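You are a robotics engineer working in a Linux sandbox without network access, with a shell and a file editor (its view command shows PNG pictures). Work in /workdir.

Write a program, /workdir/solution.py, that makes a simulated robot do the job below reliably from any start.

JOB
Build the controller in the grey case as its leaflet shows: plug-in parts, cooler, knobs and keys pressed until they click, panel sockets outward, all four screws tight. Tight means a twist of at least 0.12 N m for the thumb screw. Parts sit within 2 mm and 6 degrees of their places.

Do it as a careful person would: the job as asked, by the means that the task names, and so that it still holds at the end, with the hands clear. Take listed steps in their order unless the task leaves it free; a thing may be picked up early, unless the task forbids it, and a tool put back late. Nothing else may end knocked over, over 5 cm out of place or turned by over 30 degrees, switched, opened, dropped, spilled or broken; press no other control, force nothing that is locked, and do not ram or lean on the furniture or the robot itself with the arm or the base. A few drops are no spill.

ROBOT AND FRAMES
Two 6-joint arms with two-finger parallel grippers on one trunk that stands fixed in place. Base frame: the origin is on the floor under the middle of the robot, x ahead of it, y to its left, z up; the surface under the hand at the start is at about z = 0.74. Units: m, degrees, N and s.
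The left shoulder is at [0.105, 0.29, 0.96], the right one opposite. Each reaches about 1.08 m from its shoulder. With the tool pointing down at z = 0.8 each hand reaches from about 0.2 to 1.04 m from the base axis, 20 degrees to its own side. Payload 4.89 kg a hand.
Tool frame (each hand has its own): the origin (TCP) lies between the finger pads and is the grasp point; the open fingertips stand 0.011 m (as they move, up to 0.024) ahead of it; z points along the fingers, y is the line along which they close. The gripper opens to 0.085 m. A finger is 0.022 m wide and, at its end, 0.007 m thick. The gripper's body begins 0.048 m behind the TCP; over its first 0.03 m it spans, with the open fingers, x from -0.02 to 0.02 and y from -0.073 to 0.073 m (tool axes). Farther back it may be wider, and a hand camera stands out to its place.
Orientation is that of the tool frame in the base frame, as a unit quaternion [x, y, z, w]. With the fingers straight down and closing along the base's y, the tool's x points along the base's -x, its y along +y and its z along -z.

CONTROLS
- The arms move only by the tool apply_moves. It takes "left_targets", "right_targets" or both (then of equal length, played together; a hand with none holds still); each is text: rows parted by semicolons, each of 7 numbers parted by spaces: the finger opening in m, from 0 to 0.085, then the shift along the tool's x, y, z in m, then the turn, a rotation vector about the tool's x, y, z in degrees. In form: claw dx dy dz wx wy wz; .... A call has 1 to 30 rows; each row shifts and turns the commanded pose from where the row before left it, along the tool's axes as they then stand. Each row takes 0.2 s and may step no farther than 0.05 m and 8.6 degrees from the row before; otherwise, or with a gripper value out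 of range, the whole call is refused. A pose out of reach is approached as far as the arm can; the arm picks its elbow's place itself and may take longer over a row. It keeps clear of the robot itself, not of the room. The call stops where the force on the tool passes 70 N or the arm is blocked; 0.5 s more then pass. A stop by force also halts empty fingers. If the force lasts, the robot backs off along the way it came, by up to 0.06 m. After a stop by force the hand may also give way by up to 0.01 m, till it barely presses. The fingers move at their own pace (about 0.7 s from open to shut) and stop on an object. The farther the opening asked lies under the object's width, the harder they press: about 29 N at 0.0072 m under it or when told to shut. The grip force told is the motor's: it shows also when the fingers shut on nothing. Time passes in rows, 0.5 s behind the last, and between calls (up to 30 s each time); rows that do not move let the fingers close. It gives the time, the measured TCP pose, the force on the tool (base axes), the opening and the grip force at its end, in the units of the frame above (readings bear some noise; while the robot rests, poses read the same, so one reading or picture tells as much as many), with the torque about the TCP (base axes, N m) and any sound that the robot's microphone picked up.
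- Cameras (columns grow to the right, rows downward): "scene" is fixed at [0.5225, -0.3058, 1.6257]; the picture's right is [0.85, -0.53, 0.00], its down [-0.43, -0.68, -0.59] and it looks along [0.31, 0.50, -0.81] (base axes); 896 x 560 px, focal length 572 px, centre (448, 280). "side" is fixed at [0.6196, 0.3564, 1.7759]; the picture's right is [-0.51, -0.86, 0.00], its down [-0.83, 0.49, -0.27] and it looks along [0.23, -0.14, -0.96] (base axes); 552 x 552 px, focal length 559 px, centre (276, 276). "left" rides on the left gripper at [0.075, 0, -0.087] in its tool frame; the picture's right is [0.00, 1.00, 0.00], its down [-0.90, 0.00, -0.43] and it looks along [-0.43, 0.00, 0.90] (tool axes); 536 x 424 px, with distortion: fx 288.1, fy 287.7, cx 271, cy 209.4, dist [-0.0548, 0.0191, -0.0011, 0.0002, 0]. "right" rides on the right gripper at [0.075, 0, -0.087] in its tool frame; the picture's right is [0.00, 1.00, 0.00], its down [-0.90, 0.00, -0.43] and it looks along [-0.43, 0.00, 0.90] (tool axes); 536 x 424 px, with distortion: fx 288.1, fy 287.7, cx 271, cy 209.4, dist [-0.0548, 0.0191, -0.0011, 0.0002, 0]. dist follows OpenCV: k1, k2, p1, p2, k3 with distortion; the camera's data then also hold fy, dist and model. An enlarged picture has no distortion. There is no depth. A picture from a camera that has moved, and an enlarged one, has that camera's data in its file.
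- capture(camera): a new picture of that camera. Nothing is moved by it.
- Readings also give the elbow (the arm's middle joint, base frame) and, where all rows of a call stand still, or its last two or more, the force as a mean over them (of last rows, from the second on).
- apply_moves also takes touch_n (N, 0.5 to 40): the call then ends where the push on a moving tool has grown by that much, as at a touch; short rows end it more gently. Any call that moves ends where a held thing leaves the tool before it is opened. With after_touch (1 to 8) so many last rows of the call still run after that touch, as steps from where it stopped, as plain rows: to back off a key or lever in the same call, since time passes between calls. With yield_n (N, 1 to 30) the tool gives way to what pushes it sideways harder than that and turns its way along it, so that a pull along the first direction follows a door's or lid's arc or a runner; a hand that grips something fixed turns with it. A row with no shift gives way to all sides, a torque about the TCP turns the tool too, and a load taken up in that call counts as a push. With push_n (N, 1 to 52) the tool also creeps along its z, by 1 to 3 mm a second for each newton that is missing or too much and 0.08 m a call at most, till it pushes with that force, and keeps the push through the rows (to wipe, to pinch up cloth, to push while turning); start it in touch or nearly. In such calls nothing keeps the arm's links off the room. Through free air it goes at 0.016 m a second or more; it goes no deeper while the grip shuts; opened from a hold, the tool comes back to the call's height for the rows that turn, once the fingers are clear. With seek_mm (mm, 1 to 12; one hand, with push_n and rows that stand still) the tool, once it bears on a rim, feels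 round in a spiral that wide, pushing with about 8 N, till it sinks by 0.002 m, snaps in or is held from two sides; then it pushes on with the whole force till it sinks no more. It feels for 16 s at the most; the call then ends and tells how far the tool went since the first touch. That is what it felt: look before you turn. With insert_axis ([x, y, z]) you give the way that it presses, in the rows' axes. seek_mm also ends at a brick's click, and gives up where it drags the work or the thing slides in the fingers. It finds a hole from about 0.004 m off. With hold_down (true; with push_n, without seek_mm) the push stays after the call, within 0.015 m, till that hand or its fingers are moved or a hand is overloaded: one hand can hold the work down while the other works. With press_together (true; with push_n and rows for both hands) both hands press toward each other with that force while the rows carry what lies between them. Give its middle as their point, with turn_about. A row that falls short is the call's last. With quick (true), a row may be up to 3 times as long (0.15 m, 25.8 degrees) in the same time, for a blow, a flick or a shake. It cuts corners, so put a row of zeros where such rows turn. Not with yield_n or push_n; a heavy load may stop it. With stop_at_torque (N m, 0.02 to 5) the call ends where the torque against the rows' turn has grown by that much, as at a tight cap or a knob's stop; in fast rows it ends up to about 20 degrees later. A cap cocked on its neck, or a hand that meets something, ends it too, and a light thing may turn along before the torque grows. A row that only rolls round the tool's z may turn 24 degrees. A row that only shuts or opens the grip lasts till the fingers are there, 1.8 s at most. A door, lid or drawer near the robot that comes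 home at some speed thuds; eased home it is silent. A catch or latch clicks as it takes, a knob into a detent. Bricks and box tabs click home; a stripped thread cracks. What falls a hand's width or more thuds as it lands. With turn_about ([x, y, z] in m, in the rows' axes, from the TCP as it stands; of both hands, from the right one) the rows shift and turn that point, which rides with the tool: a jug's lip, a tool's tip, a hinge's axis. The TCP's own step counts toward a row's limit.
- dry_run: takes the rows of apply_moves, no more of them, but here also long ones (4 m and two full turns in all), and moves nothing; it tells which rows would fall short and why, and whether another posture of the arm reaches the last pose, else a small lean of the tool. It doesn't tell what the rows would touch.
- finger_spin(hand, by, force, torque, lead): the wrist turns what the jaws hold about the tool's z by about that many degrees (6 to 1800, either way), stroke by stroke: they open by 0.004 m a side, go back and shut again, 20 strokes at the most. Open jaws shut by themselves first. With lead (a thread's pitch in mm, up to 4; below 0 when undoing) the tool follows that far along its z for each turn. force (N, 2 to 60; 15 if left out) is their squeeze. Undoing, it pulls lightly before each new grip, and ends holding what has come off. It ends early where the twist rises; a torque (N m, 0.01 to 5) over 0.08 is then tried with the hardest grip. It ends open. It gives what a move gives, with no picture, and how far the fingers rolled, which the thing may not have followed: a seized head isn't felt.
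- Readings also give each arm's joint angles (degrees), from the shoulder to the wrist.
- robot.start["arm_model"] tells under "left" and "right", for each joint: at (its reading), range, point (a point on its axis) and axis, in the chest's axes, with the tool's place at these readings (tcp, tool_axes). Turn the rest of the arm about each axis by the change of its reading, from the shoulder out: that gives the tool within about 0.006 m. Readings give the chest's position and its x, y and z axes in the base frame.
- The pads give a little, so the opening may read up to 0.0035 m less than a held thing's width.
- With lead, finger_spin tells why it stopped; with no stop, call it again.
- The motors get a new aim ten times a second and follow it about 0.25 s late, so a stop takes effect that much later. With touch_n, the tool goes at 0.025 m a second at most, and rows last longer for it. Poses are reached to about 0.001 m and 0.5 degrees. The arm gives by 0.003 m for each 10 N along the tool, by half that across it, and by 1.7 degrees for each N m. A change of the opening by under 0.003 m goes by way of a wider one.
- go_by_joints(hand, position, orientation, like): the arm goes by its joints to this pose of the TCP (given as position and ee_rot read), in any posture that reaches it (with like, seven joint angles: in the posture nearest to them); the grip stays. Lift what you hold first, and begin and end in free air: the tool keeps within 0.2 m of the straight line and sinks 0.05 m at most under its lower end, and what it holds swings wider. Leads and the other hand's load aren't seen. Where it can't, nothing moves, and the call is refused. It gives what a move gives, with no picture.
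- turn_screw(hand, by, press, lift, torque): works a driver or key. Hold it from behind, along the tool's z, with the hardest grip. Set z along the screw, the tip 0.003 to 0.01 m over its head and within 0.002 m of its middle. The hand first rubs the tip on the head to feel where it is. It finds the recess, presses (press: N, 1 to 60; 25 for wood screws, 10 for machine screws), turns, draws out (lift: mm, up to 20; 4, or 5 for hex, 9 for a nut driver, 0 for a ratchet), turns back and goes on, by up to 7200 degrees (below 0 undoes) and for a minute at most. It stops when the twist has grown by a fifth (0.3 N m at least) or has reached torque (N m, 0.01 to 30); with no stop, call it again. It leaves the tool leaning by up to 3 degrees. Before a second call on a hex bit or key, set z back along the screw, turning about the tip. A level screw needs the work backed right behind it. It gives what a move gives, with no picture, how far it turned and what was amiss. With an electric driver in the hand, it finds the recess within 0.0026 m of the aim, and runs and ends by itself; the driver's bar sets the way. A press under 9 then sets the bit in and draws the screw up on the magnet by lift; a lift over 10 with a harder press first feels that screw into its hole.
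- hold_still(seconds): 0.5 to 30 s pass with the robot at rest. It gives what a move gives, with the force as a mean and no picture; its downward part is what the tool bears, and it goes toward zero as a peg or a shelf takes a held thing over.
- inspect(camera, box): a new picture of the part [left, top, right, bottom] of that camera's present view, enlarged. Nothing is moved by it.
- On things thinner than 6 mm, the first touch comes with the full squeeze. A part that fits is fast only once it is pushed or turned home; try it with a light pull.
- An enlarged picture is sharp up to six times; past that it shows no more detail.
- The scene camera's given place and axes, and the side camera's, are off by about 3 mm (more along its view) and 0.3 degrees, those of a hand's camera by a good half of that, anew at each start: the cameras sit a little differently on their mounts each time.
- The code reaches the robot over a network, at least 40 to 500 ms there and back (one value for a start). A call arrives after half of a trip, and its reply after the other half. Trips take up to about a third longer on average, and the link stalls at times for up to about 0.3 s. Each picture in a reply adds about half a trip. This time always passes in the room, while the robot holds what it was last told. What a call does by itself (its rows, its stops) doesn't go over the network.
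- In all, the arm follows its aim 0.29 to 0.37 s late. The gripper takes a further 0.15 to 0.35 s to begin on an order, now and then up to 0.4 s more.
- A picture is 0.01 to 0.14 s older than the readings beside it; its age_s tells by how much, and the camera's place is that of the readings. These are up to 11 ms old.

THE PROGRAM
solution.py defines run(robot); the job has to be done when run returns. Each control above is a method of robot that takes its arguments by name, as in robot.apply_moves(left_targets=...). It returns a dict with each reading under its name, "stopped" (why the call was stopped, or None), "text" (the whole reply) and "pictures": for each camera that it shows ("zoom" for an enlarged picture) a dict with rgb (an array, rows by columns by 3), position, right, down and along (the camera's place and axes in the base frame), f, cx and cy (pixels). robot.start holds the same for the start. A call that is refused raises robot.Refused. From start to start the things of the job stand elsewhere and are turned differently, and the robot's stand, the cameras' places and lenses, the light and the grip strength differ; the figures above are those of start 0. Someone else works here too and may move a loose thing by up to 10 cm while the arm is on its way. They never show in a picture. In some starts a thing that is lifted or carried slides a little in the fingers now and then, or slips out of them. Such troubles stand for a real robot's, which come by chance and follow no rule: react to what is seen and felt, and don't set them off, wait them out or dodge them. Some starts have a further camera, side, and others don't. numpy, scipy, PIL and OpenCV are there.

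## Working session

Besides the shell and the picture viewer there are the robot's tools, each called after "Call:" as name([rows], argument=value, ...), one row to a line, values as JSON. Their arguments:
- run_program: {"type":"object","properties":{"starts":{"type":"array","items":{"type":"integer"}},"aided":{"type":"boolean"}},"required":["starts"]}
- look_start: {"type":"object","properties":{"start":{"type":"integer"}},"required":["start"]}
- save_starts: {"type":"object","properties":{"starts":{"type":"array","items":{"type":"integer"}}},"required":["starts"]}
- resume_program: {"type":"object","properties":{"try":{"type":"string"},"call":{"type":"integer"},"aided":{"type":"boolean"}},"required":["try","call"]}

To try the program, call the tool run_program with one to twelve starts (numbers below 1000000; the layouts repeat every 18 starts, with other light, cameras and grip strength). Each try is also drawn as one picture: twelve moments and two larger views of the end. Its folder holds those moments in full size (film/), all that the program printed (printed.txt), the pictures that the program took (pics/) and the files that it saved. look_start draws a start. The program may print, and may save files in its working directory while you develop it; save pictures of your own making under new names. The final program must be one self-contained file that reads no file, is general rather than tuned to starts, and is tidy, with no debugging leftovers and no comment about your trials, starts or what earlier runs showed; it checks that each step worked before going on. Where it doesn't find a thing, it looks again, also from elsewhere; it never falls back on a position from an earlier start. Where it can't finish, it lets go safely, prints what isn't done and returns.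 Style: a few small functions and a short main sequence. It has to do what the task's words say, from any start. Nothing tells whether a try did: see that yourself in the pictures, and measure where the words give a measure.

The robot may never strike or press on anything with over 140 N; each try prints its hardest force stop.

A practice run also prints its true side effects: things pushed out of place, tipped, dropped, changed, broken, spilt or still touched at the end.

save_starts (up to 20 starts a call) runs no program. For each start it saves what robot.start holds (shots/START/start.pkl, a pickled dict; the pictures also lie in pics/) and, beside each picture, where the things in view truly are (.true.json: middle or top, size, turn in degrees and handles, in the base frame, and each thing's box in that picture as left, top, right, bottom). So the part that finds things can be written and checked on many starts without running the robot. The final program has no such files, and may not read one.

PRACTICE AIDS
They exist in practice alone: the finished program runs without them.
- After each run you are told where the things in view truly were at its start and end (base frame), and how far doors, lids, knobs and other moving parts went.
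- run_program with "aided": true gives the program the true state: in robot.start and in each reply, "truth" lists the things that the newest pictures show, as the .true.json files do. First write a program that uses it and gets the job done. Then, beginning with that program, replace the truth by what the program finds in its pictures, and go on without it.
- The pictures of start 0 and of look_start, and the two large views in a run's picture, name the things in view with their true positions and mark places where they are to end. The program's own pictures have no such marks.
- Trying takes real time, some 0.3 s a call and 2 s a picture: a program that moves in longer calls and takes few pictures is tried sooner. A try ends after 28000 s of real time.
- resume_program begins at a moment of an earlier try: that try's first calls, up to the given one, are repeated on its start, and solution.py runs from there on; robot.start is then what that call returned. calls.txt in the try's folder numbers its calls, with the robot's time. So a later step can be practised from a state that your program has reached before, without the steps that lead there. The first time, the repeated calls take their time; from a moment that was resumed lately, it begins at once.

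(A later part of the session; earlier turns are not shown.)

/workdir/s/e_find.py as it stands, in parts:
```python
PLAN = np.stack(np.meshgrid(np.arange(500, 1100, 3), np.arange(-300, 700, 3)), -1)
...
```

```bash
cd /workdir; mkdir -p w/keep/025; for s in 37 38 39; do cp -r runs/025_start$s w/keep/025/$s; done; cat > w/ev <<'E'
#!/bin/bash
# events only
cd /workdir; W=${W:-170} w/lg "$@" | grep -E 'DROP|TROUBLE|SIGHT|plan |DEADEND|CRASH|PLAN|== (put_down|hand_over|drag|slide)|\] down|\] drag|real|seek ' | sed -E "s/np.float64//g; s/array//g"
E
chmod +x w/ev; w/ev 025_start37
```

```text
[0 0s] PLAN ['board', 'relay', 'blue panel', 'cover', 'screw 1', 'right knob', 'green key']
[17 39s] == slide case
[45 91s] DROP board 1
[45 91s] TROUBLE practice drop
[57 112s] SIGHT board None None
[75 157s] SIGHT board (0.94, 2366, ([700.78, 451.82, 777.21]), 0) ('main board', (2.8), 0)
[75 157s] plan [700.75 451.85 755.86] 1.0 (30, 0, (-1.0), ([[0. , 0. , 1. ],
[200 366s] DROP relay 2
[200 366s] TROUBLE practice drop
[212 389s] SIGHT relay None None
[229 430s] SIGHT relay (0.88, 412, ([853.57, 481.82, 768.19]), 0) ('plug-in relay', (1.7), 0)
[229 430s] plan [853.53 481.9 782.54] 1.0 (21, 0, (-1.0), ([[0. , 0. , 1. ],
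[404 692s] == slide case
[415 717s] == slide panel pad
[487 834s] DROP blue panel 3
[487 834s] TROUBLE practice drop
[499 854s] SIGHT blue panel (0.71, 276, ([621.59, 81.08, 765.15]), 136) ('controller case', (59.4), 0)
[499 854s] plan [638.1 81.03 751.92] -0.71 None
[499 854s] == drag blue panel
[499 854s] DEADEND the blue panel lies where the fingers cannot get it
[512 909s] TROUBLE the cover is not where it was
[526 936s] SIGHT cover (0.97, 1539, ([671.21, -120.85, 763.85]), 0) ('controller cover', (1.2), 0)
[526 936s] plan [671.21 -120.84 757.95] 1.0 (40, 0, (-1.0), ([[0. , 0. , 1. ],
[546 980s] DROP cover 2
[546 980s] TROUBLE practice drop
[568 1024s] TROUBLE the case is not to be seen
[583 1062s] SIGHT cover None None
[600 1114s] SIGHT cover (0.98, 1575, ([673.35, -85.72, 783.82]), 12) ('controller cover', (1.8), 12)
[600 1114s] plan [673.36 -84.45 778.06] 0.98 (40, 0, (-0.98), ([[0. , 0. , 1. ],
[641 1195s] TROUBLE the screw 1 is not where it was
[653 1218s] SIGHT screw 1 (0.82, 250, ([834.52, 242.87, 754.75]), 2) ('thumb screw', (1.4), 0)
[653 1218s] plan [834.54 243.29 765.24] 1.0 (16, 0, (-1.0), ([[0. , 0. , 1. ],
[663 1243s] DROP screw 1 1
[663 1243s] TROUBLE practice drop
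[675 1264s] SIGHT screw 1 None None
[692 1303s] SIGHT screw 1 (0.5, 215, ([834.88, 213.39, 758.5 ]), 36) ('thumb screw', (5.7), 0)
[703 1332s] SIGHT screw 1 (0.66, 366, ([866.69, 305.73, 748.05]), 89) ('thumb screw', (1.3), 90)
[703 1332s] plan [868.32 295.35 748.16] 0.01 (15, 37, (-0.86), ([[0. , 0. , 1. ],
[713 1365s] TROUBLE the fingers did not get the part as they should
[726 1391s] SIGHT screw 1 (0.69, 366, ([863.66, 305.78, 748.19]), 88) ('thumb screw', (1.3), 90)
[726 1391s] plan [865.23 295.4 748.51] 0.03 (15, 38, (-0.83), ([[0. , 0. , 1. ],
[735 1424s] TROUBLE the fingers did not get the part as they should
[748 1450s] SIGHT screw 1 (0.67, 345, ([863.59, 306.62, 748.06]), 88) ('thumb screw', (1.4), 90)
[748 1450s] plan [864.83 296.2 748.35] 0.03 (15, 21, (-0.85), ([[0. , 0. , 1. ],
[756 1479s] TROUBLE the fingers did not get the part as they should
[768 1505s] SIGHT screw 1 (0.69, 349, ([866.89, 307.29, 748.24]), 89) ('thumb screw', (0.8), 90)
[768 1505s] plan [868.05 296.86 748.46] 0.02 (15, 37, (-0.86), ([[0. , 0. , 1. ],
[777 1535s] == put_down screw 1
[795 1557s] down (0, 0) 10.7 [-0.76 0.2 9.7 ]
[809 1572s] down (1, 0) 10.8 [0.94 0.4 9.8 ]
[824 1588s] down (-1, 0) 10.9 [-0.96 1. 9.8 ]
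[826 1590s] down (0, 1) 10.9 [1.24 -0.1 9.8 ]
[836 1602s] down (0, -1) 10.7 [0.34 -0.6 9.7 ]
[841 1607s] down (1, 1) 10.7 [0.34 1.8 9.6 ]
[846 1613s] TROUBLE the part has slipped out of the fingers
[858 1638s] SIGHT screw 1 (0.43, 253, ([835.01, 213.21, 758.9 ]), 82) ('thumb screw', (6.5), 0)
[875 1676s] SIGHT screw 1 (0.45, 238, ([834.73, 213.41, 759.47]), 41) ('thumb screw', (7.0), 0)
[886 1704s] SIGHT screw 1 (0.73, 343, ([885.44, 253.01, 761.18]), 90) ('thumb screw', (1.2), 90)
[886 1704s] plan [875.06 254.55 761.18] 0.0 (15, 37, (-0.84), ([[0. , 0. , 1. ],
[893 1737s] TROUBLE the fingers did not get the part as they should
[905 1760s] SIGHT screw 1 (0.64, 352, ([891.28, 248.61, 761.19]), 91) ('thumb screw', (0.8), 90)
[905 1760s] plan [880.8 249.3 761.09] -0.01 (15, 38, (-0.81), ([[0. , 0. , 1. ],
[914 1793s] == put_down screw 1
[924 1807s] down (0, 0) 10.3 [0.12 -0.24 9.3 ]
[929 1813s] down (1, 0) 10.3 [1.12 -0.34 9.3 ]
[934 1819s] down (-1, 0) 10.4 [-0.28 -0.34 9.4 ]
[944 1830s] down (0, 1) 10.3 [0.12 1.26 9.3 ]
[948 1835s] down (0, -1) 10.7 [-0.18 -0.74 9.7 ]
[958 1846s] down (1, 1) 10.6 [0.02 0.96 9.5 ]
[966 1854s] down (-1, -1) 10.2 [-0.88 -0.74 9.2 ]
[981 1870s] down (1, -1) 10.3 [0.32 -0.84 9.3 ]
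[996 1886s] down (-1, 1) 10.5 [0.52 1.76 9.5 ]
[1009 1900s] down (2, 0) 10.3 [1.82 -0.74 9.3 ]
[1024 1916s] down (-2, 0) 9.0 [-2.08 0.26 8. ]
[1039 1932s] down (0, 2) 10.4 [0.62 1.96 9.4 ]
[1043 1937s] down (0, -2) 10.3 [-0.78 -1.74 9.3 ]
[1055 1960s] SIGHT screw 1 (0.72, 374, ([839.21, 256.57, 761.1 ]), 92) ('thumb screw', (0.9), 92)
[1055 1960s] plan [843.33 266.23 760.79] -0.03 (15, 57, (-0.83), ([[0. , 0. , 1. ],
[1065 1996s] == put_down screw 1
[1078 2016s] down (0, 0) 10.4 [0.41 0.12 9.4 ]
[1093 2032s] down (1, 0) 10.4 [1.01 0.92 9.4 ]
[1099 2039s] down (-1, 0) 10.3 [-0.89 -0.38 9.3 ]
[1106 2047s] down (0, 1) 10.1 [-0.09 0.82 9.1 ]
[1120 2062s] down (0, -1) 10.4 [0.61 -0.08 9.4 ]
[1122 2065s] down (1, 1) 10.3 [-0.29 2.02 9.2 ]
[1126 2070s] down (-1, -1) 10.3 [-0.39 -1.18 9.3 ]
[1141 2086s] down (1, -1) 10.2 [1.51 -0.58 9.2 ]
[1150 2096s] down (-1, 1) 9.3 [-1.99 0.02 8.3 ]
[1165 2112s] down (2, 0) 10.7 [1.91 2.42 9.6 ]
[1173 2120s] down (-2, 0) 10.3 [-1.39 -0.38 9.3 ]
[1175 2123s] down (0, 2) 10.6 [-0.69 1.52 9.6 ]
[1186 2135s] down (0, -2) 10.5 [1.31 -1.58 9.5 ]
[1198 2159s] SIGHT screw 1 (0.8, 273, ([838.32, 240.53, 764.3 ]), 1) ('thumb screw', (0.9), 0)
[1198 2159s] plan [838.54 240.66 774.8 ] 1.0 (16, 0, (-1.0), ([[0. , 0. , 1. ],
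[1247 2406s] TROUBLE the screw 2 is not where it was
[1259 2428s] SIGHT screw 2 (0.79, 253, ([835.14, 208.8 , 754.59]), 2) ('thumb screw', (0.6), 0)
[1259 2428s] plan [834.84 208.85 765.09] 1.0 (16, 0, (-1.0), ([[0. , 0. , 1. ],
[1318 2681s] TROUBLE the part has slipped out of the fingers
[1330 2703s] SIGHT screw 3 (0.72, 365, ([861.64, 173.33, 761.23]), 89) ('input panel', (79.2), 109)
[1330 2703s] plan [862.7 162.88 761.39] 0.02 (21, 65, (-1.0), ([[0. , 1. , 0. ],
[1338 2739s] == put_down screw 3
[1348 2755s] down (0, 0) 1.3 [0.42 0.68 0.06]
[1360 2776s] SIGHT screw 3 (0.66, 363, ([689.24, 288.35, 747.89]), 88) ('thumb screw', (135.1), 0)
[1360 2776s] plan [689.43 298.84 748.34] 0.04 (15, 40, (-0.6), ([[0. , 0. , 1. ],
[1367 2805s] == put_down screw 3
[1386 2831s] down (0, 0) 10.4 [-0.08 0.31 9.4 ]
[1390 2836s] down (1, 0) 10.1 [0.22 -0.99 9.1 ]
[1395 2842s] down (-1, 0) 10.3 [0.72 0.41 9.2 ]
[1398 2845s] down (0, 1) 9.4 [-0.28 0.81 8.3 ]
[1404 2853s] TROUBLE the part has slipped out of the fingers
[1416 2874s] SIGHT screw 3 (0.82, 251, ([836.06, 174.2 , 754.58]), 1) ('input panel', (56.6), 109)
[1416 2874s] plan [835.82 174.25 765.08] 1.0 (16, 0, (-1.0), ([[0. , 0. , 1. ],
[1532 3377s] TROUBLE the right knob is not where it was
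[1544 3398s] SIGHT right knob (0.83, 422, ([843.17, 68.35, 761.97]), 1) ('input panel', (90.9), 109)
[1544 3398s] plan [843.17 68.24 770.47] 1.0 (21, 0, (-1.0), ([[0. , 0. , 1. ],
[1562 3431s] DROP right knob 4
[1562 3431s] TROUBLE practice drop
[1574 3451s] SIGHT right knob (0.41, 119, ([700.49, 48.55, 798.34]), 93) ('input card', (35.8), 0)
[1591 3491s] SIGHT right knob (0.44, 190, ([817.65, 60.01, 747.44]), 75) ('output panel', (71.4), 0)
[1602 3521s] SIGHT right knob (0.69, 291, ([762.85, 63.34, 750.13]), 86) ('output panel', (26.1), 0)
[1602 3521s] plan [754.4 63.94 750.77] 0.08 (19, 62, (-0.94), ([[0. , -1. , 0. ],
[1611 3553s] TROUBLE the fingers met something by the right knob
[1623 3576s] SIGHT right knob (0.68, 290, ([762.97, 63.34, 750. ]), 86) ('output panel', (26.2), 0)
[1623 3576s] plan [754.51 64.01 750.58] 0.07 (19, 48, (-0.92), ([[0. , 1. , 0. ],
[1630 3601s] TROUBLE the fingers met something by the right knob
[1642 3623s] SIGHT right knob (0.72, 292, ([762.9 , 63.22, 750.02]), 86) ('output panel', (26.2), 0)
[1642 3623s] plan [754.44 63.85 750.57] 0.07 (19, 60, (-0.91), ([[0. , -1. , 0. ],
[1649 3651s] == put_down right knob
[1667 3674s] down (0, 0) 0.0 [-0.13 0.23 -0.84]
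[1679 3698s] SIGHT right knob (0.83, 416, ([684.5 , 291.03, 750.15]), 87) ('thumb screw', (137.3), 0)
[1679 3698s] plan [684.37 282.54 750.57] 0.05 (17, 64, (-1.0), ([[0. , -1. , 0. ],
[1689 3745s] == put_down right knob
[1707 3766s] down (0, 0) 0.0 [0.43 -0.36 -0.67]
[1719 3787s] SIGHT right knob (0.82, 418, ([688.77, 290.62, 749.95]), 87) ('thumb screw', (135.3), 0)
[1719 3787s] plan [688.91 282.13 750.39] 0.05 (19, 65, (-0.99), ([[0. , 1. , 0. ],
[1728 3836s] == put_down right knob
[1736 3850s] down (0, 0) 0.0 [0.11 -0.16 -1.15]
[1748 3874s] SIGHT right knob (0.74, 408, ([689.79, 288.06, 750.25]), 89) ('thumb screw', (132.6), 0)
[1748 3874s] plan [689.8 296.56 750.37] 0.01 (19, 61, (-0.87), ([[0. , 0. , 1. ],
[1759 3923s] == put_down right knob
[1772 3944s] down (0, 0) 0.0 [-0.09 -1.2 0.41]
[1784 3968s] SIGHT right knob (0.85, 427, ([685.15, 289.78, 748.78]), 1) ('thumb screw', (136.4), 0)
[1784 3968s] plan [685.17 289.6 757.28] 1.0 (21, 0, (-1.0), ([[0. , 0. , 1. ],
[1841 4066s] TROUBLE the green key is not where it was
[1853 4088s] SIGHT green key (0.81, 335, ([832.51, 420.47, 759.45]), 1) ('key cap', (0.9), 0)
[1853 4088s] plan [832.42 420.55 765.8 ] 1.0 (15, 0, (-1.0), ([[0. , 0. , 1. ],
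[1865 4118s] DROP green key 4
[1865 4118s] TROUBLE practice drop
[1877 4139s] SIGHT green key (0.43, 119, ([725.14, 179.45, 752.68]), 51) ('thumb screw', (43.5), 0)
[1894 4180s] SIGHT green key None None
[1905 4209s] SIGHT green key (0.86, 364, ([823.94, 326.24, 747.82]), 89) ('key cap', (1.1), 90)
[1905 4209s] plan [822.04 332.3 747.91] 0.01 (14, 40, (-0.51), ([[0. , 0. , 1. ],
[1918 4247s] == put_down green key
[1937 4274s] down (0, 0) 0.0 [0.22 0.1 0.71]
[1949 4295s] SIGHT green key (0.85, 330, ([685.09, 290.08, 746.6 ]), 2) ('key cap', (1.4), 0)
[1949 4295s] plan [685.15 289.88 752.95] 1.0 (15, 0, (-1.0), ([[0. , 0. , 1. ],
[1973 4337s] == slide panel pad
[1981 4360s] real 4349
```

```bash
cd /workdir && w/ev 025_start38; w/ev 025_start39
```

```text
[0 0s] PLAN ['battery', 'red card', 'cooler', 'blue panel', 'screw 2', 'red key']
[17 37s] == slide case
[81 137s] DROP battery 4
[81 137s] TROUBLE practice drop
[93 157s] SIGHT battery None None
[110 193s] SIGHT battery (0.84, 445, ([791.38, 349.86, 747.42]), 90) ('backup battery', (1.5), 90)
[110 193s] plan [785.81 335.61 747.41] -0.0 (29, 59, (-0.87), ([[0. , 0. , 1. ],
[120 220s] == put_down battery
[138 241s] down (0, 0) 2.3 [0.22 0.13 1.29]
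[150 259s] SIGHT battery (0.8, 384, ([837.63, 275.1 , 755.6 ]), 2) ('backup battery', (1.2), 0)
[150 259s] plan [837.66 275.53 770.89] 1.0 (29, 0, (-1.0), ([[0. , 0. , 1. ],
[251 420s] DROP red card 5
[251 420s] TROUBLE practice drop
[263 440s] SIGHT red card None None
[280 478s] SIGHT red card None None
[291 506s] SIGHT red card (0.79, 556, ([839.99, 339.98, 743.74]), 88) ('input card', (1.4), 90)
[291 506s] plan [836.71 326.69 744.16] 0.03 (36, 62, (-1.0), ([[-1. , 0. , 0. ],
[300 535s] == put_down red card
[310 547s] down (0, 0) 0.0 [0.46 -0.17 -0.33]
[322 566s] SIGHT red card (0.79, 598, ([840.28, 272.87, 743.99]), 91) ('input card', (0.3), 90)
[322 566s] plan [826.58 272.67 743.86] -0.01 (36, 62, (-1.0), ([[-1. , 0. , 0. ],
[329 594s] == put_down red card
[347 610s] down (0, 0) 0.0 [0.89 0.15 0.33]
[359 630s] SIGHT red card (0.84, 596, ([841.41, 273.38, 743.78]), 90) ('input card', (0.8), 90)
[359 630s] plan [827.71 273.36 743.76] -0.0 (36, 62, (-1.0), ([[-1. , 0. , 0. ],
[367 656s] == put_down red card
[375 664s] down (0, 0) 0.0 [0.36 -0.07 0.33]
[387 684s] SIGHT red card (0.82, 596, ([840.4 , 273.27, 743.92]), 90) ('input card', (0.8), 90)
[387 684s] plan [826.7 273.07 743.92] -0.0 (36, 62, (-1.0), ([[-1. , 0. , 0. ],
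[394 710s] == put_down red card
[402 718s] down (0, 0) 0.0 [0.19 -0.25 0.13]
[414 739s] SIGHT red card (0.83, 602, ([840.65, 273.04, 743.77]), 90) ('input card', (0.7), 90)
[414 739s] plan [826.95 273.13 743.76] -0.0 (36, 62, (-1.0), ([[-1. , 0. , 0. ],
[421 772s] == put_down red card
[427 778s] down (0, 0) 0.0 [0.14 -0.2 -0.47]
[439 797s] SIGHT red card (0.83, 596, ([840.04, 273.28, 743.82]), 90) ('input card', (1.3), 90)
[439 797s] plan [826.34 273.16 743.76] -0.0 (36, 62, (-1.0), ([[-1. , 0. , 0. ],
[449 836s] == put_down red card
[454 841s] down (0, 0) 0.8 [0.21 0.34 -0.29]
[466 860s] SIGHT red card (0.82, 596, ([839.82, 273.23, 743.89]), 90) ('input card', (1.1), 90)
[466 860s] plan [826.12 273.01 743.87] -0.0 (36, 62, (-1.0), ([[0.5 , 0.87, 0. ],
[476 899s] == put_down red card
[481 908s] down (0, 0) 0.0 [0.35 0.16 -0.43]
[493 927s] SIGHT red card (0.85, 590, ([840.72, 272.57, 743.65]), 90) ('input card', (0.9), 90)
[493 927s] plan [847.48 284.49 743.58] -0.01 (36, 62, (-1.0), ([[-1. , 0. , 0. ],
[503 963s] == put_down red card
[512 975s] down (0, 0) 0.7 [0.12 -0.21 -0.31]
[524 995s] SIGHT red card (0.88, 596, ([839.79, 273.05, 743.9 ]), 90) ('input card', (0.8), 90)
[524 995s] plan [826.09 272.83 743.9 ] -0.0 (36, 62, (-1.0), ([[0.5 , 0.87, 0. ],
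[531 1034s] == put_down red card
[547 1053s] down (0, 0) 0.0 [0.09 0.21 0.49]
[559 1072s] SIGHT red card (0.86, 590, ([840.56, 272.56, 743.79]), 91) ('input card', (1.6), 90)
[559 1072s] plan [847.31 284.48 743.67] -0.01 (36, 62, (-1.0), ([[-1. , 0. , 0. ],
[567 1119s] == put_down red card
[576 1131s] down (0, 0) 0.0 [0.54 -0.43 -0.37]
[588 1151s] SIGHT red card (0.85, 596, ([840.24, 272.76, 743.96]), 90) ('input card', (1.3), 90)
[588 1151s] plan [826.54 272.66 743.9 ] -0.0 (36, 62, (-1.0), ([[-1. , 0. , 0. ],
[595 1177s] == put_down red card
[613 1193s] down (0, 0) 0.0 [-0.45 0.12 0.45]
[625 1213s] SIGHT red card (0.8, 591, ([839.57, 273.08, 743.86]), 90) ('input card', (0.6), 90)
[625 1213s] plan [825.87 273.14 743.83] -0.0 (36, 62, (-1.0), ([[-1. , 0. , 0. ],
[633 1240s] == put_down red card
[640 1247s] down (0, 0) 0.0 [0.03 0.06 0.3 ]
[652 1267s] SIGHT red card (0.84, 591, ([840.4 , 273.21, 744.02]), 90) ('input card', (0.9), 90)
[652 1267s] plan [826.7 273.33 744.02] 0.0 (36, 62, (-1.0), ([[-1. , 0. , 0. ],
[659 1293s] == put_down red card
[671 1304s] down (0, 0) 0.0 [-0.07 -0.46 0.47]
[673 1306s] DEADEND the red card could not be built in
[717 1370s] TROUBLE the fan is not where it was
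[729 1388s] SIGHT fan (0.65, 579, ([923.69, 361.18, 762.72]), 178) ('case fan', (1.1), 0)
[729 1388s] plan [923.86 361.85 782.75] 1.0 (40, 0, (-1.0), ([[0. , 0. , 1. ],
[784 1477s] DROP cooler 4
[784 1477s] TROUBLE practice drop
[796 1497s] SIGHT cooler None None
[813 1536s] SIGHT cooler None None
[824 1567s] SIGHT cooler (0.82, 1339, ([799.92, 392.54, 763.69]), 1) ('processor cooler', (1.1), 0)
[824 1567s] plan [799.89 392.65 774.79] 1.0 (22, 63, (-1.0), ([[0. , 0. , 1. ],
[832 1605s] == put_down cooler
[850 1624s] down (0, 0) 7.5 [1.57 -0.25 6.37]
[861 1634s] down (1, 0) 7.4 [1.37 0.15 6.37]
[871 1643s] down (-1, 0) 7.2 [-0.93 0.05 6.17]
[876 1648s] down (0, 1) 7.6 [-0.13 1.15 6.57]
[880 1652s] down (0, -1) 7.5 [-0.03 -0.75 6.47]
[887 1658s] down (1, 1) 7.6 [1.47 1.15 6.57]
[893 1664s] down (-1, -1) 7.4 [-0.83 -0.85 6.37]
[902 1672s] down (1, -1) 7.3 [0.37 -0.85 6.27]
[917 1686s] down (-1, 1) 7.4 [-0.83 0.85 6.37]
[923 1692s] down (2, 0) 7.3 [2.27 0.25 6.27]
[928 1696s] down (-2, 0) 7.5 [-1.93 -0.15 6.47]
[933 1701s] down (0, 2) 7.3 [0.37 1.75 6.27]
[939 1707s] down (0, -2) 7.3 [0.17 -1.85 6.27]
[951 1729s] SIGHT cooler (0.8, 1492, ([838.47, 270.79, 758.61]), 0) ('processor cooler', (0.6), 0)
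[951 1729s] plan [838.5 270.84 769.71] 1.0 (22, 0, (-1.0), ([[0. , 0. , 1. ],
[974 1774s] == slide case
[984 1796s] == slide panel pad
[1025 1872s] seek [0.75 0.22 -17.77 1.13 1.5 0.52] 0
[1025 1872s] TROUBLE the black panel does not go into its place
[1038 1894s] seek [-2. 1.33 4.15 -0.15 8.24 -1.11] 0
[1062 1931s] DROP blue panel 3
[1062 1931s] TROUBLE practice drop
[1074 1949s] SIGHT blue panel (0.53, 310, ([627.68, 53.62, 767.21]), 62) ('controller case', (53.3), 0)
[1091 1999s] SIGHT blue panel (0.84, 258, ([907.14, 162.59, 748.17]), 99) ('thumb screw', (90.0), 0)
[1091 1999s] plan [928.28 162.63 747.27] -0.16 None
[1091 1999s] == drag blue panel
[1091 1999s] drag [907.21 124.31 777.62] [-59.84 -104.02 0. ]
[1105 2054s] SIGHT blue panel (0.53, 331, ([851.74, 78.64, 749.77]), 88) ('input panel', (89.5), 90)
[1122 2102s] SIGHT blue panel (0.83, 229, ([907.37, 150.54, 748.75]), 89) ('thumb screw', (97.7), 0)
[1122 2102s] plan [886.41 150.6 751.56] 0.01 None
[1122 2102s] == drag blue panel
[1122 2102s] DEADEND the blue panel lies where the fingers cannot get it
[1135 2151s] TROUBLE the cover is not where it was
[1149 2175s] SIGHT cover (0.97, 1546, ([716.23, -137.77, 763.85]), 0) ('controller cover', (1.5), 0)
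[1149 2175s] plan [716.24 -137.77 757.95] 1.0 (40, 0, (-1.0), ([[0. , 0. , 1. ],
[1230 2516s] DROP screw 2 3
[1230 2516s] TROUBLE practice drop
[1242 2537s] SIGHT screw 2 None None
[1259 2573s] SIGHT screw 2 (0.42, 291, ([835.98, 185.9 , 759. ]), 97) ('input panel', (81.2), 90)
[1270 2601s] SIGHT screw 2 (0.64, 261, ([769.13, 70.14, 754.86]), 90) ('thumb screw', (1.4), 90)
[1270 2601s] plan [774.76 61.27 754.91] 0.01 None
[1270 2601s] == drag screw 2
[1270 2601s] drag [781.95 77.54 788.1 ] [21.4 -33.79 0. ]
[1284 2648s] SIGHT screw 2 (0.65, 275, ([767.83, 52.8 , 754.67]), 90) ('thumb screw', (1.5), 90)
[1284 2648s] plan [772.96 43.64 754.74] 0.01 None
[1284 2648s] == drag screw 2
[1284 2648s] drag [772.94 55.66 786.81] [19.53 -34.91 0. ]
[1298 2694s] SIGHT screw 2 (0.57, 272, ([776.59, 29.88, 754.76]), 87) ('thumb screw', (2.0), 90)
[1315 2730s] SIGHT screw 2 None None
[1326 2756s] SIGHT screw 2 (0.45, 293, ([835.91, 185.72, 759.01]), 97) ('input card', (101.4), 90)
[1326 2756s] plan [779.52 19.81 755.28] 0.05 (21, 63, (-0.92), ([[0.5 , 0.87, 0. ],
[1335 2788s] TROUBLE the fingers did not get the part as they should
[1347 2808s] SIGHT screw 2 (0.42, 125, ([753.35, 3.46, 765.38]), 83) ('backup battery', (42.1), 1)
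[1364 2844s] SIGHT screw 2 None None
[1375 2871s] SIGHT screw 2 (0.44, 299, ([835.88, 185.63, 759.01]), 99) ('input card', (101.5), 90)
[1386 2898s] SIGHT screw 2 None None
[1397 2926s] SIGHT screw 2 None None
[1408 2953s] SIGHT screw 2 None None
[1419 2980s] SIGHT screw 2 (0.69, 321, ([853.34, 45.98, 747.58]), 90) ('thumb screw', (1.4), 90)
[1419 2980s] plan [863.69 44.2 747.59] 0.0 (21, 64, (-0.99), ([[0. , 1. , 0. ],
[1432 3010s] == put_down screw 2
[1440 3021s] down (0, 0) 3.3 [0.03 -0.43 2.23]
[1452 3041s] SIGHT screw 2 (0.5, 369, ([686.78, 286.06, 747.21]), 87) ('thumb screw', (1.1), 90)
[1469 3076s] SIGHT screw 2 None None
[1480 3102s] SIGHT screw 2 (0.41, 280, ([836.22, 185.8 , 758.58]), 96) ('input card', (101.3), 90)
[1491 3130s] SIGHT screw 2 (0.47, 113, ([740.17, 158.22, 791.28]), 21) ('thumb screw', (3.7), 0)
[1502 3158s] SIGHT screw 2 None None
[1513 3186s] SIGHT screw 2 None None
[1513 3186s] plan [687.11 296.54 747.73] 0.05 (15, 34, (-0.53), ([[0. , 0. , 1. ],
[1522 3213s] TROUBLE the fingers did not get the part as they should
[1534 3236s] SIGHT screw 2 (0.63, 361, ([686.06, 279.18, 747.34]), 91) ('thumb screw', (1.5), 90)
[1534 3236s] plan [692.62 287.38 747.08] -0.03 (15, 35, (-0.47), ([[0. , 0. , 1. ],
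[1544 3270s] TROUBLE the fingers did not get the part as they should
[1556 3292s] SIGHT screw 2 (0.67, 337, ([681.59, 273.78, 747.61]), 87) ('thumb screw', (2.0), 90)
[1556 3292s] plan [692.01 272.51 748.09] 0.05 (15, 40, (-0.61), ([[0. , 0. , 1. ],
[1562 3321s] TROUBLE the fingers did not get the part as they should
[1574 3342s] SIGHT screw 2 (0.65, 339, ([675.13, 276.48, 747.47]), 88) ('thumb screw', (1.3), 90)
[1574 3342s] plan [685.47 274.72 747.87] 0.04 (15, 40, (-0.6), ([[0. , 0. , 1. ],
[1580 3374s] TROUBLE the fingers did not get the part as they should
[1592 3395s] SIGHT screw 2 (0.41, 397, ([645.62, 260. , 754.08]), 146) ('thumb screw', (10.5), 90)
[1609 3432s] SIGHT screw 2 None None
[1620 3458s] SIGHT screw 2 (0.44, 296, ([836.04, 185.55, 759.5 ]), 102) ('input card', (101.6), 90)
[1631 3486s] SIGHT screw 2 (0.46, 117, ([740.54, 158.47, 791.33]), 23) ('thumb screw', (3.9), 0)
[1642 3516s] SIGHT screw 2 None None
[1653 3545s] SIGHT screw 2 (0.67, 341, ([638.82, 263.83, 747.72]), 88) ('thumb screw', (0.9), 90)
[1653 3545s] plan [643.48 254.43 748.16] 0.04 (21, 65, (-1.0), ([[0. , 1. , 0. ],
[1662 3583s] == put_down screw 2
[1680 3604s] down (0, 0) 0.0 [-0.5 0.33 -0.71]
[1692 3624s] SIGHT screw 2 (0.57, 367, ([691.75, 285.64, 747.59]), 90) ('thumb screw', (0.9), 90)
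[1709 3659s] SIGHT screw 2 None None
[1720 3685s] SIGHT screw 2 None None
[1720 3685s] plan [691.79 296.14 747.63] 0.0 (15, 43, (-0.87), ([[0. , 0. , 1. ],
[1728 3727s] == put_down screw 2
[1745 3750s] down (0, 0) 0.0 [-0.1 0.46 0.46]
[1757 3772s] SIGHT screw 2 (0.73, 252, ([836.24, 215.23, 754.26]), 1) ('thumb screw', (1.5), 0)
[1757 3772s] plan [836.02 215.07 764.75] 1.0 (16, 0, (-1.0), ([[0. , 0. , 1. ],
[1817 4031s] seek [-0.27 -0.57 -3.37 -0.12 0.78 0.09] 0
[1858 4256s] seek [0.81 0.66 -3.85 0.57 -0.53 0.12] 0
[1948 4554s] TROUBLE the red key is not where it was
[1960 4574s] SIGHT red key (0.83, 332, ([843.21, 397.14, 759.24]), 2) ('key cap', (1.2), 0)
[1960 4574s] plan [843.24 397.34 765.59] 1.0 (15, 0, (-1.0), ([[0. , 0. , 1. ],
[1972 4600s] DROP red key 5
[1972 4600s] TROUBLE practice drop
[1984 4620s] SIGHT red key None None
[2001 4657s] SIGHT red key None None
[2012 4684s] SIGHT red key (0.79, 334, ([770.08, 269.86, 746.22]), 2) ('key cap', (1.1), 0)
[2012 4684s] plan [770.09 270.06 752.57] 1.0 (15, 0, (-1.0), ([[0. , 0. , 1. ],
[2063 4760s] == slide panel pad
[2072 4784s] real 4896
[0 0s] PLAN ['board', 'relay', 'blue panel', 'cover', 'screw 1', 'right knob', 'green key']
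[17 37s] == slide case
[42 85s] DROP board 4
[42 85s] TROUBLE practice drop
[54 105s] SIGHT board None None
[71 146s] SIGHT board None None
[82 179s] SIGHT board (0.93, 2256, ([682.02, 385.8 , 791.76]), 17) ('main board', (3.9), 17)
[82 179s] plan [682.21 379.42 771.39] 0.95 (30, 0, (-0.95), ([[0. , 0. , 1. ],
[205 372s] DROP relay 5
[205 372s] TROUBLE practice drop
[217 393s] SIGHT relay None None
[234 431s] SIGHT relay (0.5, 159, ([875.09, 533.27, 746.36]), 92) ('radio card', (38.8), 0)
[245 461s] SIGHT relay (0.91, 398, ([814.86, 449.31, 767.89]), 1) ('plug-in relay', (1.1), 0)
[245 461s] plan [814.96 449.4 782.24] 1.0 (21, 0, (-1.0), ([[0. , 0. , 1. ],
[395 686s] == slide case
[405 708s] == slide panel pad
[467 807s] DROP blue panel 4
[467 807s] TROUBLE practice drop
[479 825s] SIGHT blue panel (0.52, 1031, ([608.38, 90.18, 784.34]), 170) ('main board', (72.2), 0)
[496 886s] SIGHT blue panel (0.55, 438, ([906.41, 159.94, 755.96]), 108) ('thumb screw', (89.0), 0)
[507 932s] SIGHT blue panel (0.57, 628, ([751.94, 101.44, 763.21]), 171) ('output panel', (6.7), 1)
[507 932s] plan [746.35 100.95 742.82] -0.99 None
[507 932s] == drag blue panel
[507 932s] drag [764.76 108.84 810.33] [29.59 52.19 0. ]
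[521 996s] SIGHT blue panel (0.81, 403, ([784.08, 130.55, 747.38]), 96) ('input panel', (3.8), 90)
[521 996s] plan [762.94 130.43 747.61] -0.11 None
[521 996s] == drag blue panel
[521 996s] drag [784.08 130.55 776.51] [-0.65 120. 0. ]
[535 1063s] SIGHT blue panel (0.85, 392, ([783.74, 249.65, 743.8 ]), 89) ('input panel', (1.4), 90)
[535 1063s] plan [762.77 249.49 746.56] 0.01 (42, 49, (-1.0), None)
[543 1097s] == hand_over blue panel
[561 1136s] SIGHT blue panel (0.83, 1268, ([750.66, 73.89, 956.21]), 1) ('input panel', (1.2), 1)
[602 1212s] TROUBLE the cover is not where it was
[616 1237s] SIGHT cover (0.99, 1556, ([713.9 , -106.02, 764.04]), 0) ('controller cover', (1.0), 0)
[616 1237s] plan [713.9 -106.03 758.14] 1.0 (40, 0, (-1.0), ([[0. , 0. , 1. ],
[628 1268s] DROP cover 1
[628 1268s] TROUBLE practice drop
[642 1292s] SIGHT cover (0.81, 113, ([680.94, 95.37, 786.15]), 179) ('main board', (9.2), 0)
[642 1292s] plan [680.85 95.48 792.05] -1.0 None
[642 1292s] == drag cover
[642 1292s] drag [680.94 95.37 820.82] [20. -0.18 0. ]
[658 1341s] SIGHT cover (0.41, 519, ([677.13, 95.35, 756.13]), 29) ('controller case', (8.5), 0)
[675 1383s] SIGHT cover (0.65, 116, ([693.05, 99.38, 796.65]), 172) ('main board', (23.8), 0)
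[675 1383s] plan [693.01 98.53 802.49] -0.99 None
[675 1383s] == drag cover
[675 1383s] drag [693.05 99.38 832.14] [0.1 100. 0. ]
[699 1452s] SIGHT cover None None
[717 1493s] SIGHT cover (0.41, 1032, ([680.74, 111.46, 790.52]), 4) ('main board', (13.5), 0)
[728 1526s] SIGHT cover (0.46, 1264, ([681.27, 111.35, 793.74]), 0) ('main board', (16.8), 0)
[739 1558s] SIGHT cover None None
[750 1588s] SIGHT cover None None
[761 1618s] SIGHT cover (0.98, 1660, ([714.61, -108.7 , 764.07]), 0) ('controller cover', (0.8), 0)
[761 1618s] plan [714.61 -108.71 758.17] 1.0 (40, 0, (-1.0), ([[0. , 0. , 1. ],
[811 1703s] DROP screw 1 1
[811 1703s] TROUBLE practice drop
[823 1724s] SIGHT screw 1 (0.63, 122, ([745.44, 203.67, 785.14]), 90) ('power brick', (51.3), 0)
[823 1724s] plan [755.94 203.71 785.07] -0.01 None
[823 1724s] == drag screw 1
[823 1724s] drag [745.44 203.67 817.14] [19.85 34.73 0. ]
[837 1773s] SIGHT screw 1 None None
[854 1809s] SIGHT screw 1 (0.42, 297, ([837.17, 216.36, 759.32]), 87) ('thumb screw', (6.7), 0)
[865 1835s] SIGHT screw 1 (0.74, 362, ([746.59, 374.26, 747.88]), 89) ('thumb screw', (1.0), 90)
[865 1835s] plan [756. 369.6 747.99] 0.01 (15, 43, (-0.87), ([[0. , 0. , 1. ],
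[875 1863s] == put_down screw 1
[890 1882s] down (0, 0) 0.0 [-0.15 0.31 0.01]
[902 1904s] SIGHT screw 1 (0.75, 252, ([834.83, 245.88, 754.52]), 2) ('thumb screw', (1.3), 0)
[902 1904s] plan [834.56 246.14 765.02] 1.0 (16, 0, (-1.0), ([[0. , 0. , 1. ],
[1088 2818s] DROP right knob 2
[1088 2818s] TROUBLE practice drop
[1100 2837s] SIGHT right knob (0.53, 120, ([617.99, 26.17, 783.56]), 40) ('thumb screw', (12.3), 0)
[1117 2874s] SIGHT right knob (0.48, 110, ([813.91, 63.87, 744.62]), 97) ('output panel', (80.6), 0)
[1128 2901s] SIGHT right knob (0.85, 357, ([782.56, 65.87, 749.02]), 1) ('output panel', (58.0), 0)
[1128 2901s] plan [782.66 65.73 757.52] 1.0 (19, 64, (-1.0), ([[0. , 0. , 1. ],
[1138 2948s] == put_down right knob
[1146 2961s] down (0, 0) 0.0 [-0.21 -0.18 -0.76]
[1158 2980s] SIGHT right knob (0.84, 425, ([704.94, 314.07, 748.69]), 1) ('thumb screw', (123.1), 0)
[1158 2980s] plan [705. 313.97 757.19] 1.0 (21, 0, (-1.0), ([[0. , 0. , 1. ],
[1186 3029s] TROUBLE the red key is not where it was
[1198 3050s] SIGHT red key (0.85, 333, ([848.29, 393.49, 759.7 ]), 2) ('key cap', (1.1), 0)
[1198 3050s] plan [848.41 393.33 766.05] 1.0 (15, 0, (-1.0), ([[0. , 0. , 1. ],
[1247 3124s] DROP green key 2
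[1247 3124s] TROUBLE practice drop
[1259 3144s] SIGHT green key None None
[1276 3179s] SIGHT green key (0.82, 329, ([822.04, 404.8 , 759.61]), 2) ('key cap', (1.3), 0)
[1276 3179s] plan [821.92 404.66 765.96] 1.0 (15, 0, (-1.0), ([[0. , 0. , 1. ],
[1299 3221s] == slide panel pad
[1307 3242s] real 3324
```

```bash
cd /workdir && for s in 37 38 39; do echo == $s; W=140 w/lg 025_start$s | grep -E '== (pick_up|place)|fit (look|in_hand)' | awk '/==/{printf "\n%s %s %s:", substr($4,1,2), $5, $6; next} {printf " %s%s", substr($4,1,1), $NF}' | awk -F: 'length($2)>0' | sed -E 's/ +/ /g' | tr '\n' ';' ; echo; done
```

```text
== 37
pi board : l0.93 i0.98;pi board : i0.95;pl board : l0.90 i0.96;pi battery : l1.00 l0.65 i0.59;pl battery : l0.77 i0.62 l1.00 l0.94;pi power brick: l1.00 l0.93 i0.70;pl power brick: l0.78 i0.77;pi relay : l1.00 l0.97 i0.77;pi relay : i0.73;pl relay : l0.82 i0.67;pi red card: l1.00 l0.87 i0.59;pl red card: l0.72 i0.65;pi blue card: l1.00 l0.67 i0.62;pl blue card: l0.71 i0.55;pi fan : l1.00 l0.65 i0.30;pl fan : l0.96 i0.46;pi cooler : l1.00 l0.85 i0.45;pl cooler : l0.66 i0.63 l0.95 l1.00;pi black panel: l1.00 l0.80 i0.87;pl black panel: l0.95 i0.90;pi blue panel: l1.00 l0.88 i0.78;pi blue panel: l0.96;pi cover : l0.12 l0.95;pi cover : i0.94;pl cover : l0.43 l0.65;pi cover : i0.95;pl cover : i0.91;pi screw 1: l0.83 l0.27;pi screw 1: i0.59;pi screw 1: i0.58 i0.87;pi screw 1: i0.66 i0.73;pi screw 1: i0.56 i0.81;pi screw 1: i0.63;pl screw 1: l0.83 i0.60;pi screw 2: l0.85 l0.31;pi screw 2: i0.49;pl screw 2: l0.86 i0.56;pi screw 3: l0.84 l0.82 i0.54;pi screw 3: i0.63 i0.67;pi screw 3: i0.44 i0.66;pi screw 3: i0.54;pl screw 3: l0.83 i0.79;pi screw 4: l0.84 l0.82 i0.54;pl screw 4: l0.86 i0.81;pi left knob: l0.98 l0.62 i0.59;pl left knob: l0.81 i0.55;pi right knob: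 l0.98 l0.15;pi right knob: i0.54;pi right knob: i0.19 i0.66;pi right knob: i0.36 i0.88;pi right knob: i0.39 i0.71;pi right knob: i0.61 i0.59;pi right knob: i0.30;pl right knob: l0.94 i0.41;pi red key: l1.00 l0.61 i0.62;pl red key: l0.88 i0.60;pi green key: l1.00 l0.40;pi green key: i0.43;pi green key: i0.52 i0.77;pi green key: i0.53;pl green key: l0.85 i0.66 l0.78;
== 38
pi board : l0.91 i0.92;pl board : l0.84 i0.96;pi battery : l0.86 l0.69 i0.31;pi battery : i0.54 i0.81;pi battery : i0.59;pl battery : l0.69 i0.61 l1.00 l0.93;pi power brick: l1.00 l0.94 i0.54;pl power brick: l0.80 i0.66;pi relay : l1.00 l0.96 i0.62;pl relay : l0.80 i0.56;pi red card: l1.00 l0.87 i0.50;pi red card: i0.63 i0.85;pi red card: i0.52 i0.74;pi red card: i0.51 i0.80;pi red card: i0.60 i0.88;pi red card: i0.61 i0.79;pi red card: i0.60 i0.85;pi red card: i0.53 i0.61;pi red card: i0.56 i0.83;pi red card: i0.60 i0.63;pi red card: i0.59 i0.84;pi red card: i0.49 i0.81;pi red card: i0.49 i0.85;pi red card: i0.68 i0.81;pi blue card: l0.91 l0.55 i0.70;pl blue card: l0.70 i0.62;pi fan : l1.00 l0.48;pi fan : i0.27;pl fan : l0.94 i0.23;pi cooler : l1.00 l0.83 i0.39;pi cooler : i0.57 i0.60;pi cooler : i0.39;pl cooler : l0.57 i0.58 l0.90 l0.98;pi black panel: l1.00 l0.90 i0.82;pl black panel: l0.91 i0.76;pl black panel: l0.96 i0.56;pi blue panel: l1.00 l0.75 i0.74;pi blue panel: l0.89;pi cover : l0.05 l0.92;pi cover : i0.92;pl cover : i0.88;pi screw 1: l1.00 l0.78 i0.47;pl screw 1: l0.80 i0.64;pi screw 2: l0.91 l0.76 i0.58;pi screw 2: i0.52 i0.62;pi screw 2: i0.56 i0.70;pi screw 2: i0.52 i0.76;pi screw 2: i0.49;pl screw 2: l0.81 i0.64;pi screw 3: l0.82 l0.75 i0.58;pl screw 3: l0.75 i0.76;pi screw 4: l0.90 l0.75 i0.51;pl screw 4: l0.83 i0.76;pi left knob: l1.00 l0.64 i0.45;pl left knob: l0.76 i0.62;pi right knob: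 l1.00 l0.56 i0.32;pl right knob: l0.90 i0.49;pi red key: l0.79 l0.00;pi red key: i0.56;pi red key: i0.58;pl red key: l0.83 i0.69;pi green key: l1.00 l0.62 i0.55;pl green key: l0.82 i0.55 l1.00;
== 39
pi board : l0.96 i0.95;pi board : i0.93;pl board : l0.84 i0.97;pi battery : l0.98 l0.65 i0.73;pl battery : l0.83 i0.72 l1.00 l0.94;pi power brick: l1.00 l0.95 i0.70;pl power brick: l0.88 i0.75;pi relay : l1.00 l0.94 i0.73;pi relay : i0.61;pl relay : l0.86 i0.49;pi red card: l1.00 l0.89 i0.70;pl red card: l0.83 i0.71;pi blue card: l1.00 l0.70 i0.76;pl blue card: l0.77 i0.74;pi fan : l1.00 l0.66 i0.33;pl fan : l0.94 i0.45;pi cooler : l1.00 l0.90 i0.51;pl cooler : l0.85 i0.62 l0.96 l1.00;pi black panel: l1.00 l0.97 i0.90;pl black panel: l0.96 i0.91;pi blue panel: l1.00 l0.75 i0.87;pi blue panel: i0.61;pi blue panel: i0.85;pl blue panel: l0.97 i0.84 l0.96;pi cover : l0.11 l0.93;pi cover : i0.98;pl cover : l0.98;pi cover : l0.95;pi cover : l0.35 l0.94;pi cover : i0.94;pl cover : i0.93;pi screw 1: l1.00 l0.84 i0.64;pi screw 1: i0.51 i0.78;pi screw 1: i0.56;pl screw 1: l0.85 i0.52;pi screw 2: l1.00 l0.82 i0.57;pl screw 2: l0.90 i0.75;pi screw 3: l0.73 l0.78 i0.58;pl screw 3: l0.85 i0.66;pi screw 4: l1.00 l0.82 i0.69;pl screw 4: l0.88 i0.62;pi left knob: l1.00 l0.67 i0.53;pl left knob: l0.89 i0.58;pi right knob: l1.00 l0.65 i0.55;pi right knob: i0.42 i0.66;pi right knob: i0.47;pl right knob: l0.93 i0.55;pi red key: l1.00 l0.52;pi red key: i0.64;pl red key: l0.91 i0.69;pi green key: l1.00 l0.58 i0.57;pi green key: i0.56;pl green key: l0.92 i0.61 l1.00;
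```

```bash
cd /workdir && W=150 w/lg 025_start37 703 780 | grep -E "touch_n|g [0-9.]*/[1-9]|grasp|fit|TROU"; W=150 w/lg 025_start38 1513 1582 | grep -E "touch_n|g [0-9.]*/[1-9]|grasp|fit|TROU"; grep -n "70" runs/025_start38/log.txt | grep -i "force on the tool\|passed" | cut -c1-330 | head
```

```text
[711 1362s] . 10 {'touch_n': 4} [872.2 285.6 770.6] f [0. -0.6 0.8] g 23.9/0
[712 1364s] . 1 [873.1 283.8 774.5] f [0.4 -2.6 7.4] g 0.1/20
[713 1365s] TROUBLE the fingers did not get the part as they should
[733 1420s] . 10 {'touch_n': 4} [869.8 283.9 769.8] f [0.4 0.2 -0.4] g 23.5/0
[734 1422s] . 1 [870.1 282.3 773.5] f [1.4 -2.6 6.4] g 0.0/20
[735 1424s] TROUBLE the fingers did not get the part as they should
[754 1476s] . 10 {'touch_n': 4} [860.3 284.1 771.6] f [-0.4 -0.7 -0.5] g 19.0/0
[755 1477s] . 1 [860.3 283.3 773.8] f [-0.3 -1.6 4.7] g 0.1/23
[756 1479s] TROUBLE the fingers did not get the part as they should
[774 1532s] . 10 {'touch_n': 4} [865.2 286.9 769.3] f [0.7 -0.2 0.2] g 23.8/0
[775 1533s] . 1 [865.1 286.9 769.5] f [0. -0.2 0.1] g 14.7/29
[775 1533s] grasp [0.32 0.41 0.66 0.27 0.09 0.2 ] 14.7
[776 1533s] fit in_hand [0.02 0.22 -0. -0. -0. 0. ] 0.58 
[777 1535s] . 4 [864.2 287.5 783.7] f [-0.4 -0.5 -0.4] g 14.7/30
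[778 1539s] . 18 [837.6 263.9 823.7] f [-0.5 -0.2 0.3] g 14.7/30
[779 1539s] fit in_hand [1.15 -0.03 -0.2 0.02 -2.9 -0.02] 0.87 
[780 1541s] . 3 [837. 263.9 786.7] f [1.2 0.9 -0.9] g 14.7/30
[1520 3210s] . 10 {'touch_n': 4} [684.1 311. 767.2] f [-0.3 0.3 -0.7] g 24.1/0
[1521 3212s] . 1 [684.2 311.1 767.2] f [-0.6 0. -0.1] g 0.1/20
[1522 3213s] TROUBLE the fingers did not get the part as they should
[1542 3268s] . 10 {'touch_n': 4} [704.9 298.7 763.6] f [-0.5 -0.1 -0.9] g 23.7/0
[1543 3269s] . 1 [704.8 298.8 763.6] f [-0.1 0.6 0.4] g 0.1/19
[1544 3270s] TROUBLE the fingers did not get the part as they should
[1560 3318s] . 10 {'touch_n': 4} [706.1 273.1 766.8] f [0.3 0.1 0.5] g 23.8/0
[1561 3320s] . 1 [705.4 272.8 767.7] f [-0.3 0.4 -0.5] g 0.0/19 stops so far: 1, the hardest at 70 N stopped in row 1 (left hand): the force on the to
[1562 3321s] TROUBLE the fingers did not get the part as they should
[1578 3372s] . 10 {'touch_n': 4} [699.9 274. 765.6] f [-0.4 0. 0. ] g 23.3/0 stops so far: 1, the hardest at 70 N
[1579 3373s] . 1 [699.8 274. 765.5] f [0.2 0.2 0.1] g 0.0/20 stops so far: 1, the hardest at 70 N
[1580 3374s] TROUBLE the fingers did not get the part as they should
1654:[933 1701s]    . apply_ 5 {'touch_n': 4} [838.9 276.1 775.7] f [ 0.3 -0.4  3.7] g 22.1/25 stopped in row 3 (left hand): the force on the tool changed by as much as was asked; the commanded pose now lies on the row's line, as far along as the tool got
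1666:[939 1707s]    . apply_ 5 {'touch_n': 4} [838.7 272.5 775.7] f [-0.5  0.5  2.9] g 22.1/25 stopped in row 4 (left hand): the force on the tool changed by as much as was asked; the commanded pose now lies on the row's line, as far along as the tool got
2432:[1440 3021s]    . apply_ 4 {'touch_n': 4} [706.2 285.2 767.5] f [ 0.1 -0.6  0.2] g 21.8/24 stopped in row 4 (left hand): the force on the tool changed by as much as was asked; the commanded pose now lies on the row's line, as far along as the tool got
2602:[1561 3320s]    . apply_ 1  [705.4 272.8 767.7] f [-0.3  0.4 -0.5] g 0.0/19 stops so far: 1, the hardest at 70 N stopped in row 1 (left hand): the force on the tool passed its limit at 70 N (the readings are from after the stop); the commanded pose is now the measured one
```

```bash
cd /workdir && cat w/m.py | head -20; for x in "37 1841" "38 717" "39 1186" "38 1948" "37 1532" "37 641"; do set -- $x; ls runs/025_start$1/fit*look* | awk -v n=$2 '{k=substr($0,length($0)-12,4)+0; if (k<=n && k>n-3) print}' | tail -1; done > /tmp/l; cat /tmp/l; python3 - <<'E'
import cv2,numpy as np
ims=[cv2.resize(cv2.imread(l.strip()),(536,424)) for l in open('/tmp/l')]
cv2.imwrite('/workdir/w/a.png',np.vstack([np.hstack(ims[:3]),np.hstack(ims[3:])]))
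E
```

```text
import sys,cv2,glob,numpy as np
def mont(ims,cols,out='w/a.png',scale=1):
    h=max(i.shape[0] for i in ims); w=max(i.shape[1] for i in ims)
    rows=(len(ims)+cols-1)//cols
    M=np.zeros((rows*h,cols*w,3),np.uint8)
    for k,i in enumerate(ims): M[k//cols*h:k//cols*h+i.shape[0],k%cols*w:k%cols*w+i.shape[1]]=i if i.ndim==3 else i[...,None]
    if scale!=1: M=cv2.resize(M,None,fx=scale,fy=scale,interpolation=cv2.INTER_AREA)
    cv2.imwrite(out,M)
if __name__=='__main__':
    d=glob.glob(f'runs/{int(sys.argv[1]):03d}_*')[0]; cols=int(sys.argv[2]); ims=[]; sc=1
    for a in sys.argv[3:]:
        if a[0]=='s': sc=float(a[1:]); continue
        for f in sorted(glob.glob(f'{d}/pics/{int(a):03d}_*.png')):
            im=cv2.imread(f); cv2.putText(im,a,(4,16),0,.55,(0,255,255),1); ims.append(im)
    mont(ims,cols,scale=sc)
runs/025_start37/fit1841_look.jpg
runs/025_start38/fit0717_look.jpg
runs/025_start39/fit1186_look.jpg
runs/025_start38/fit1948_look.jpg
runs/025_start37/fit1532_look.jpg
runs/025_start37/fit0641_look.jpg
```

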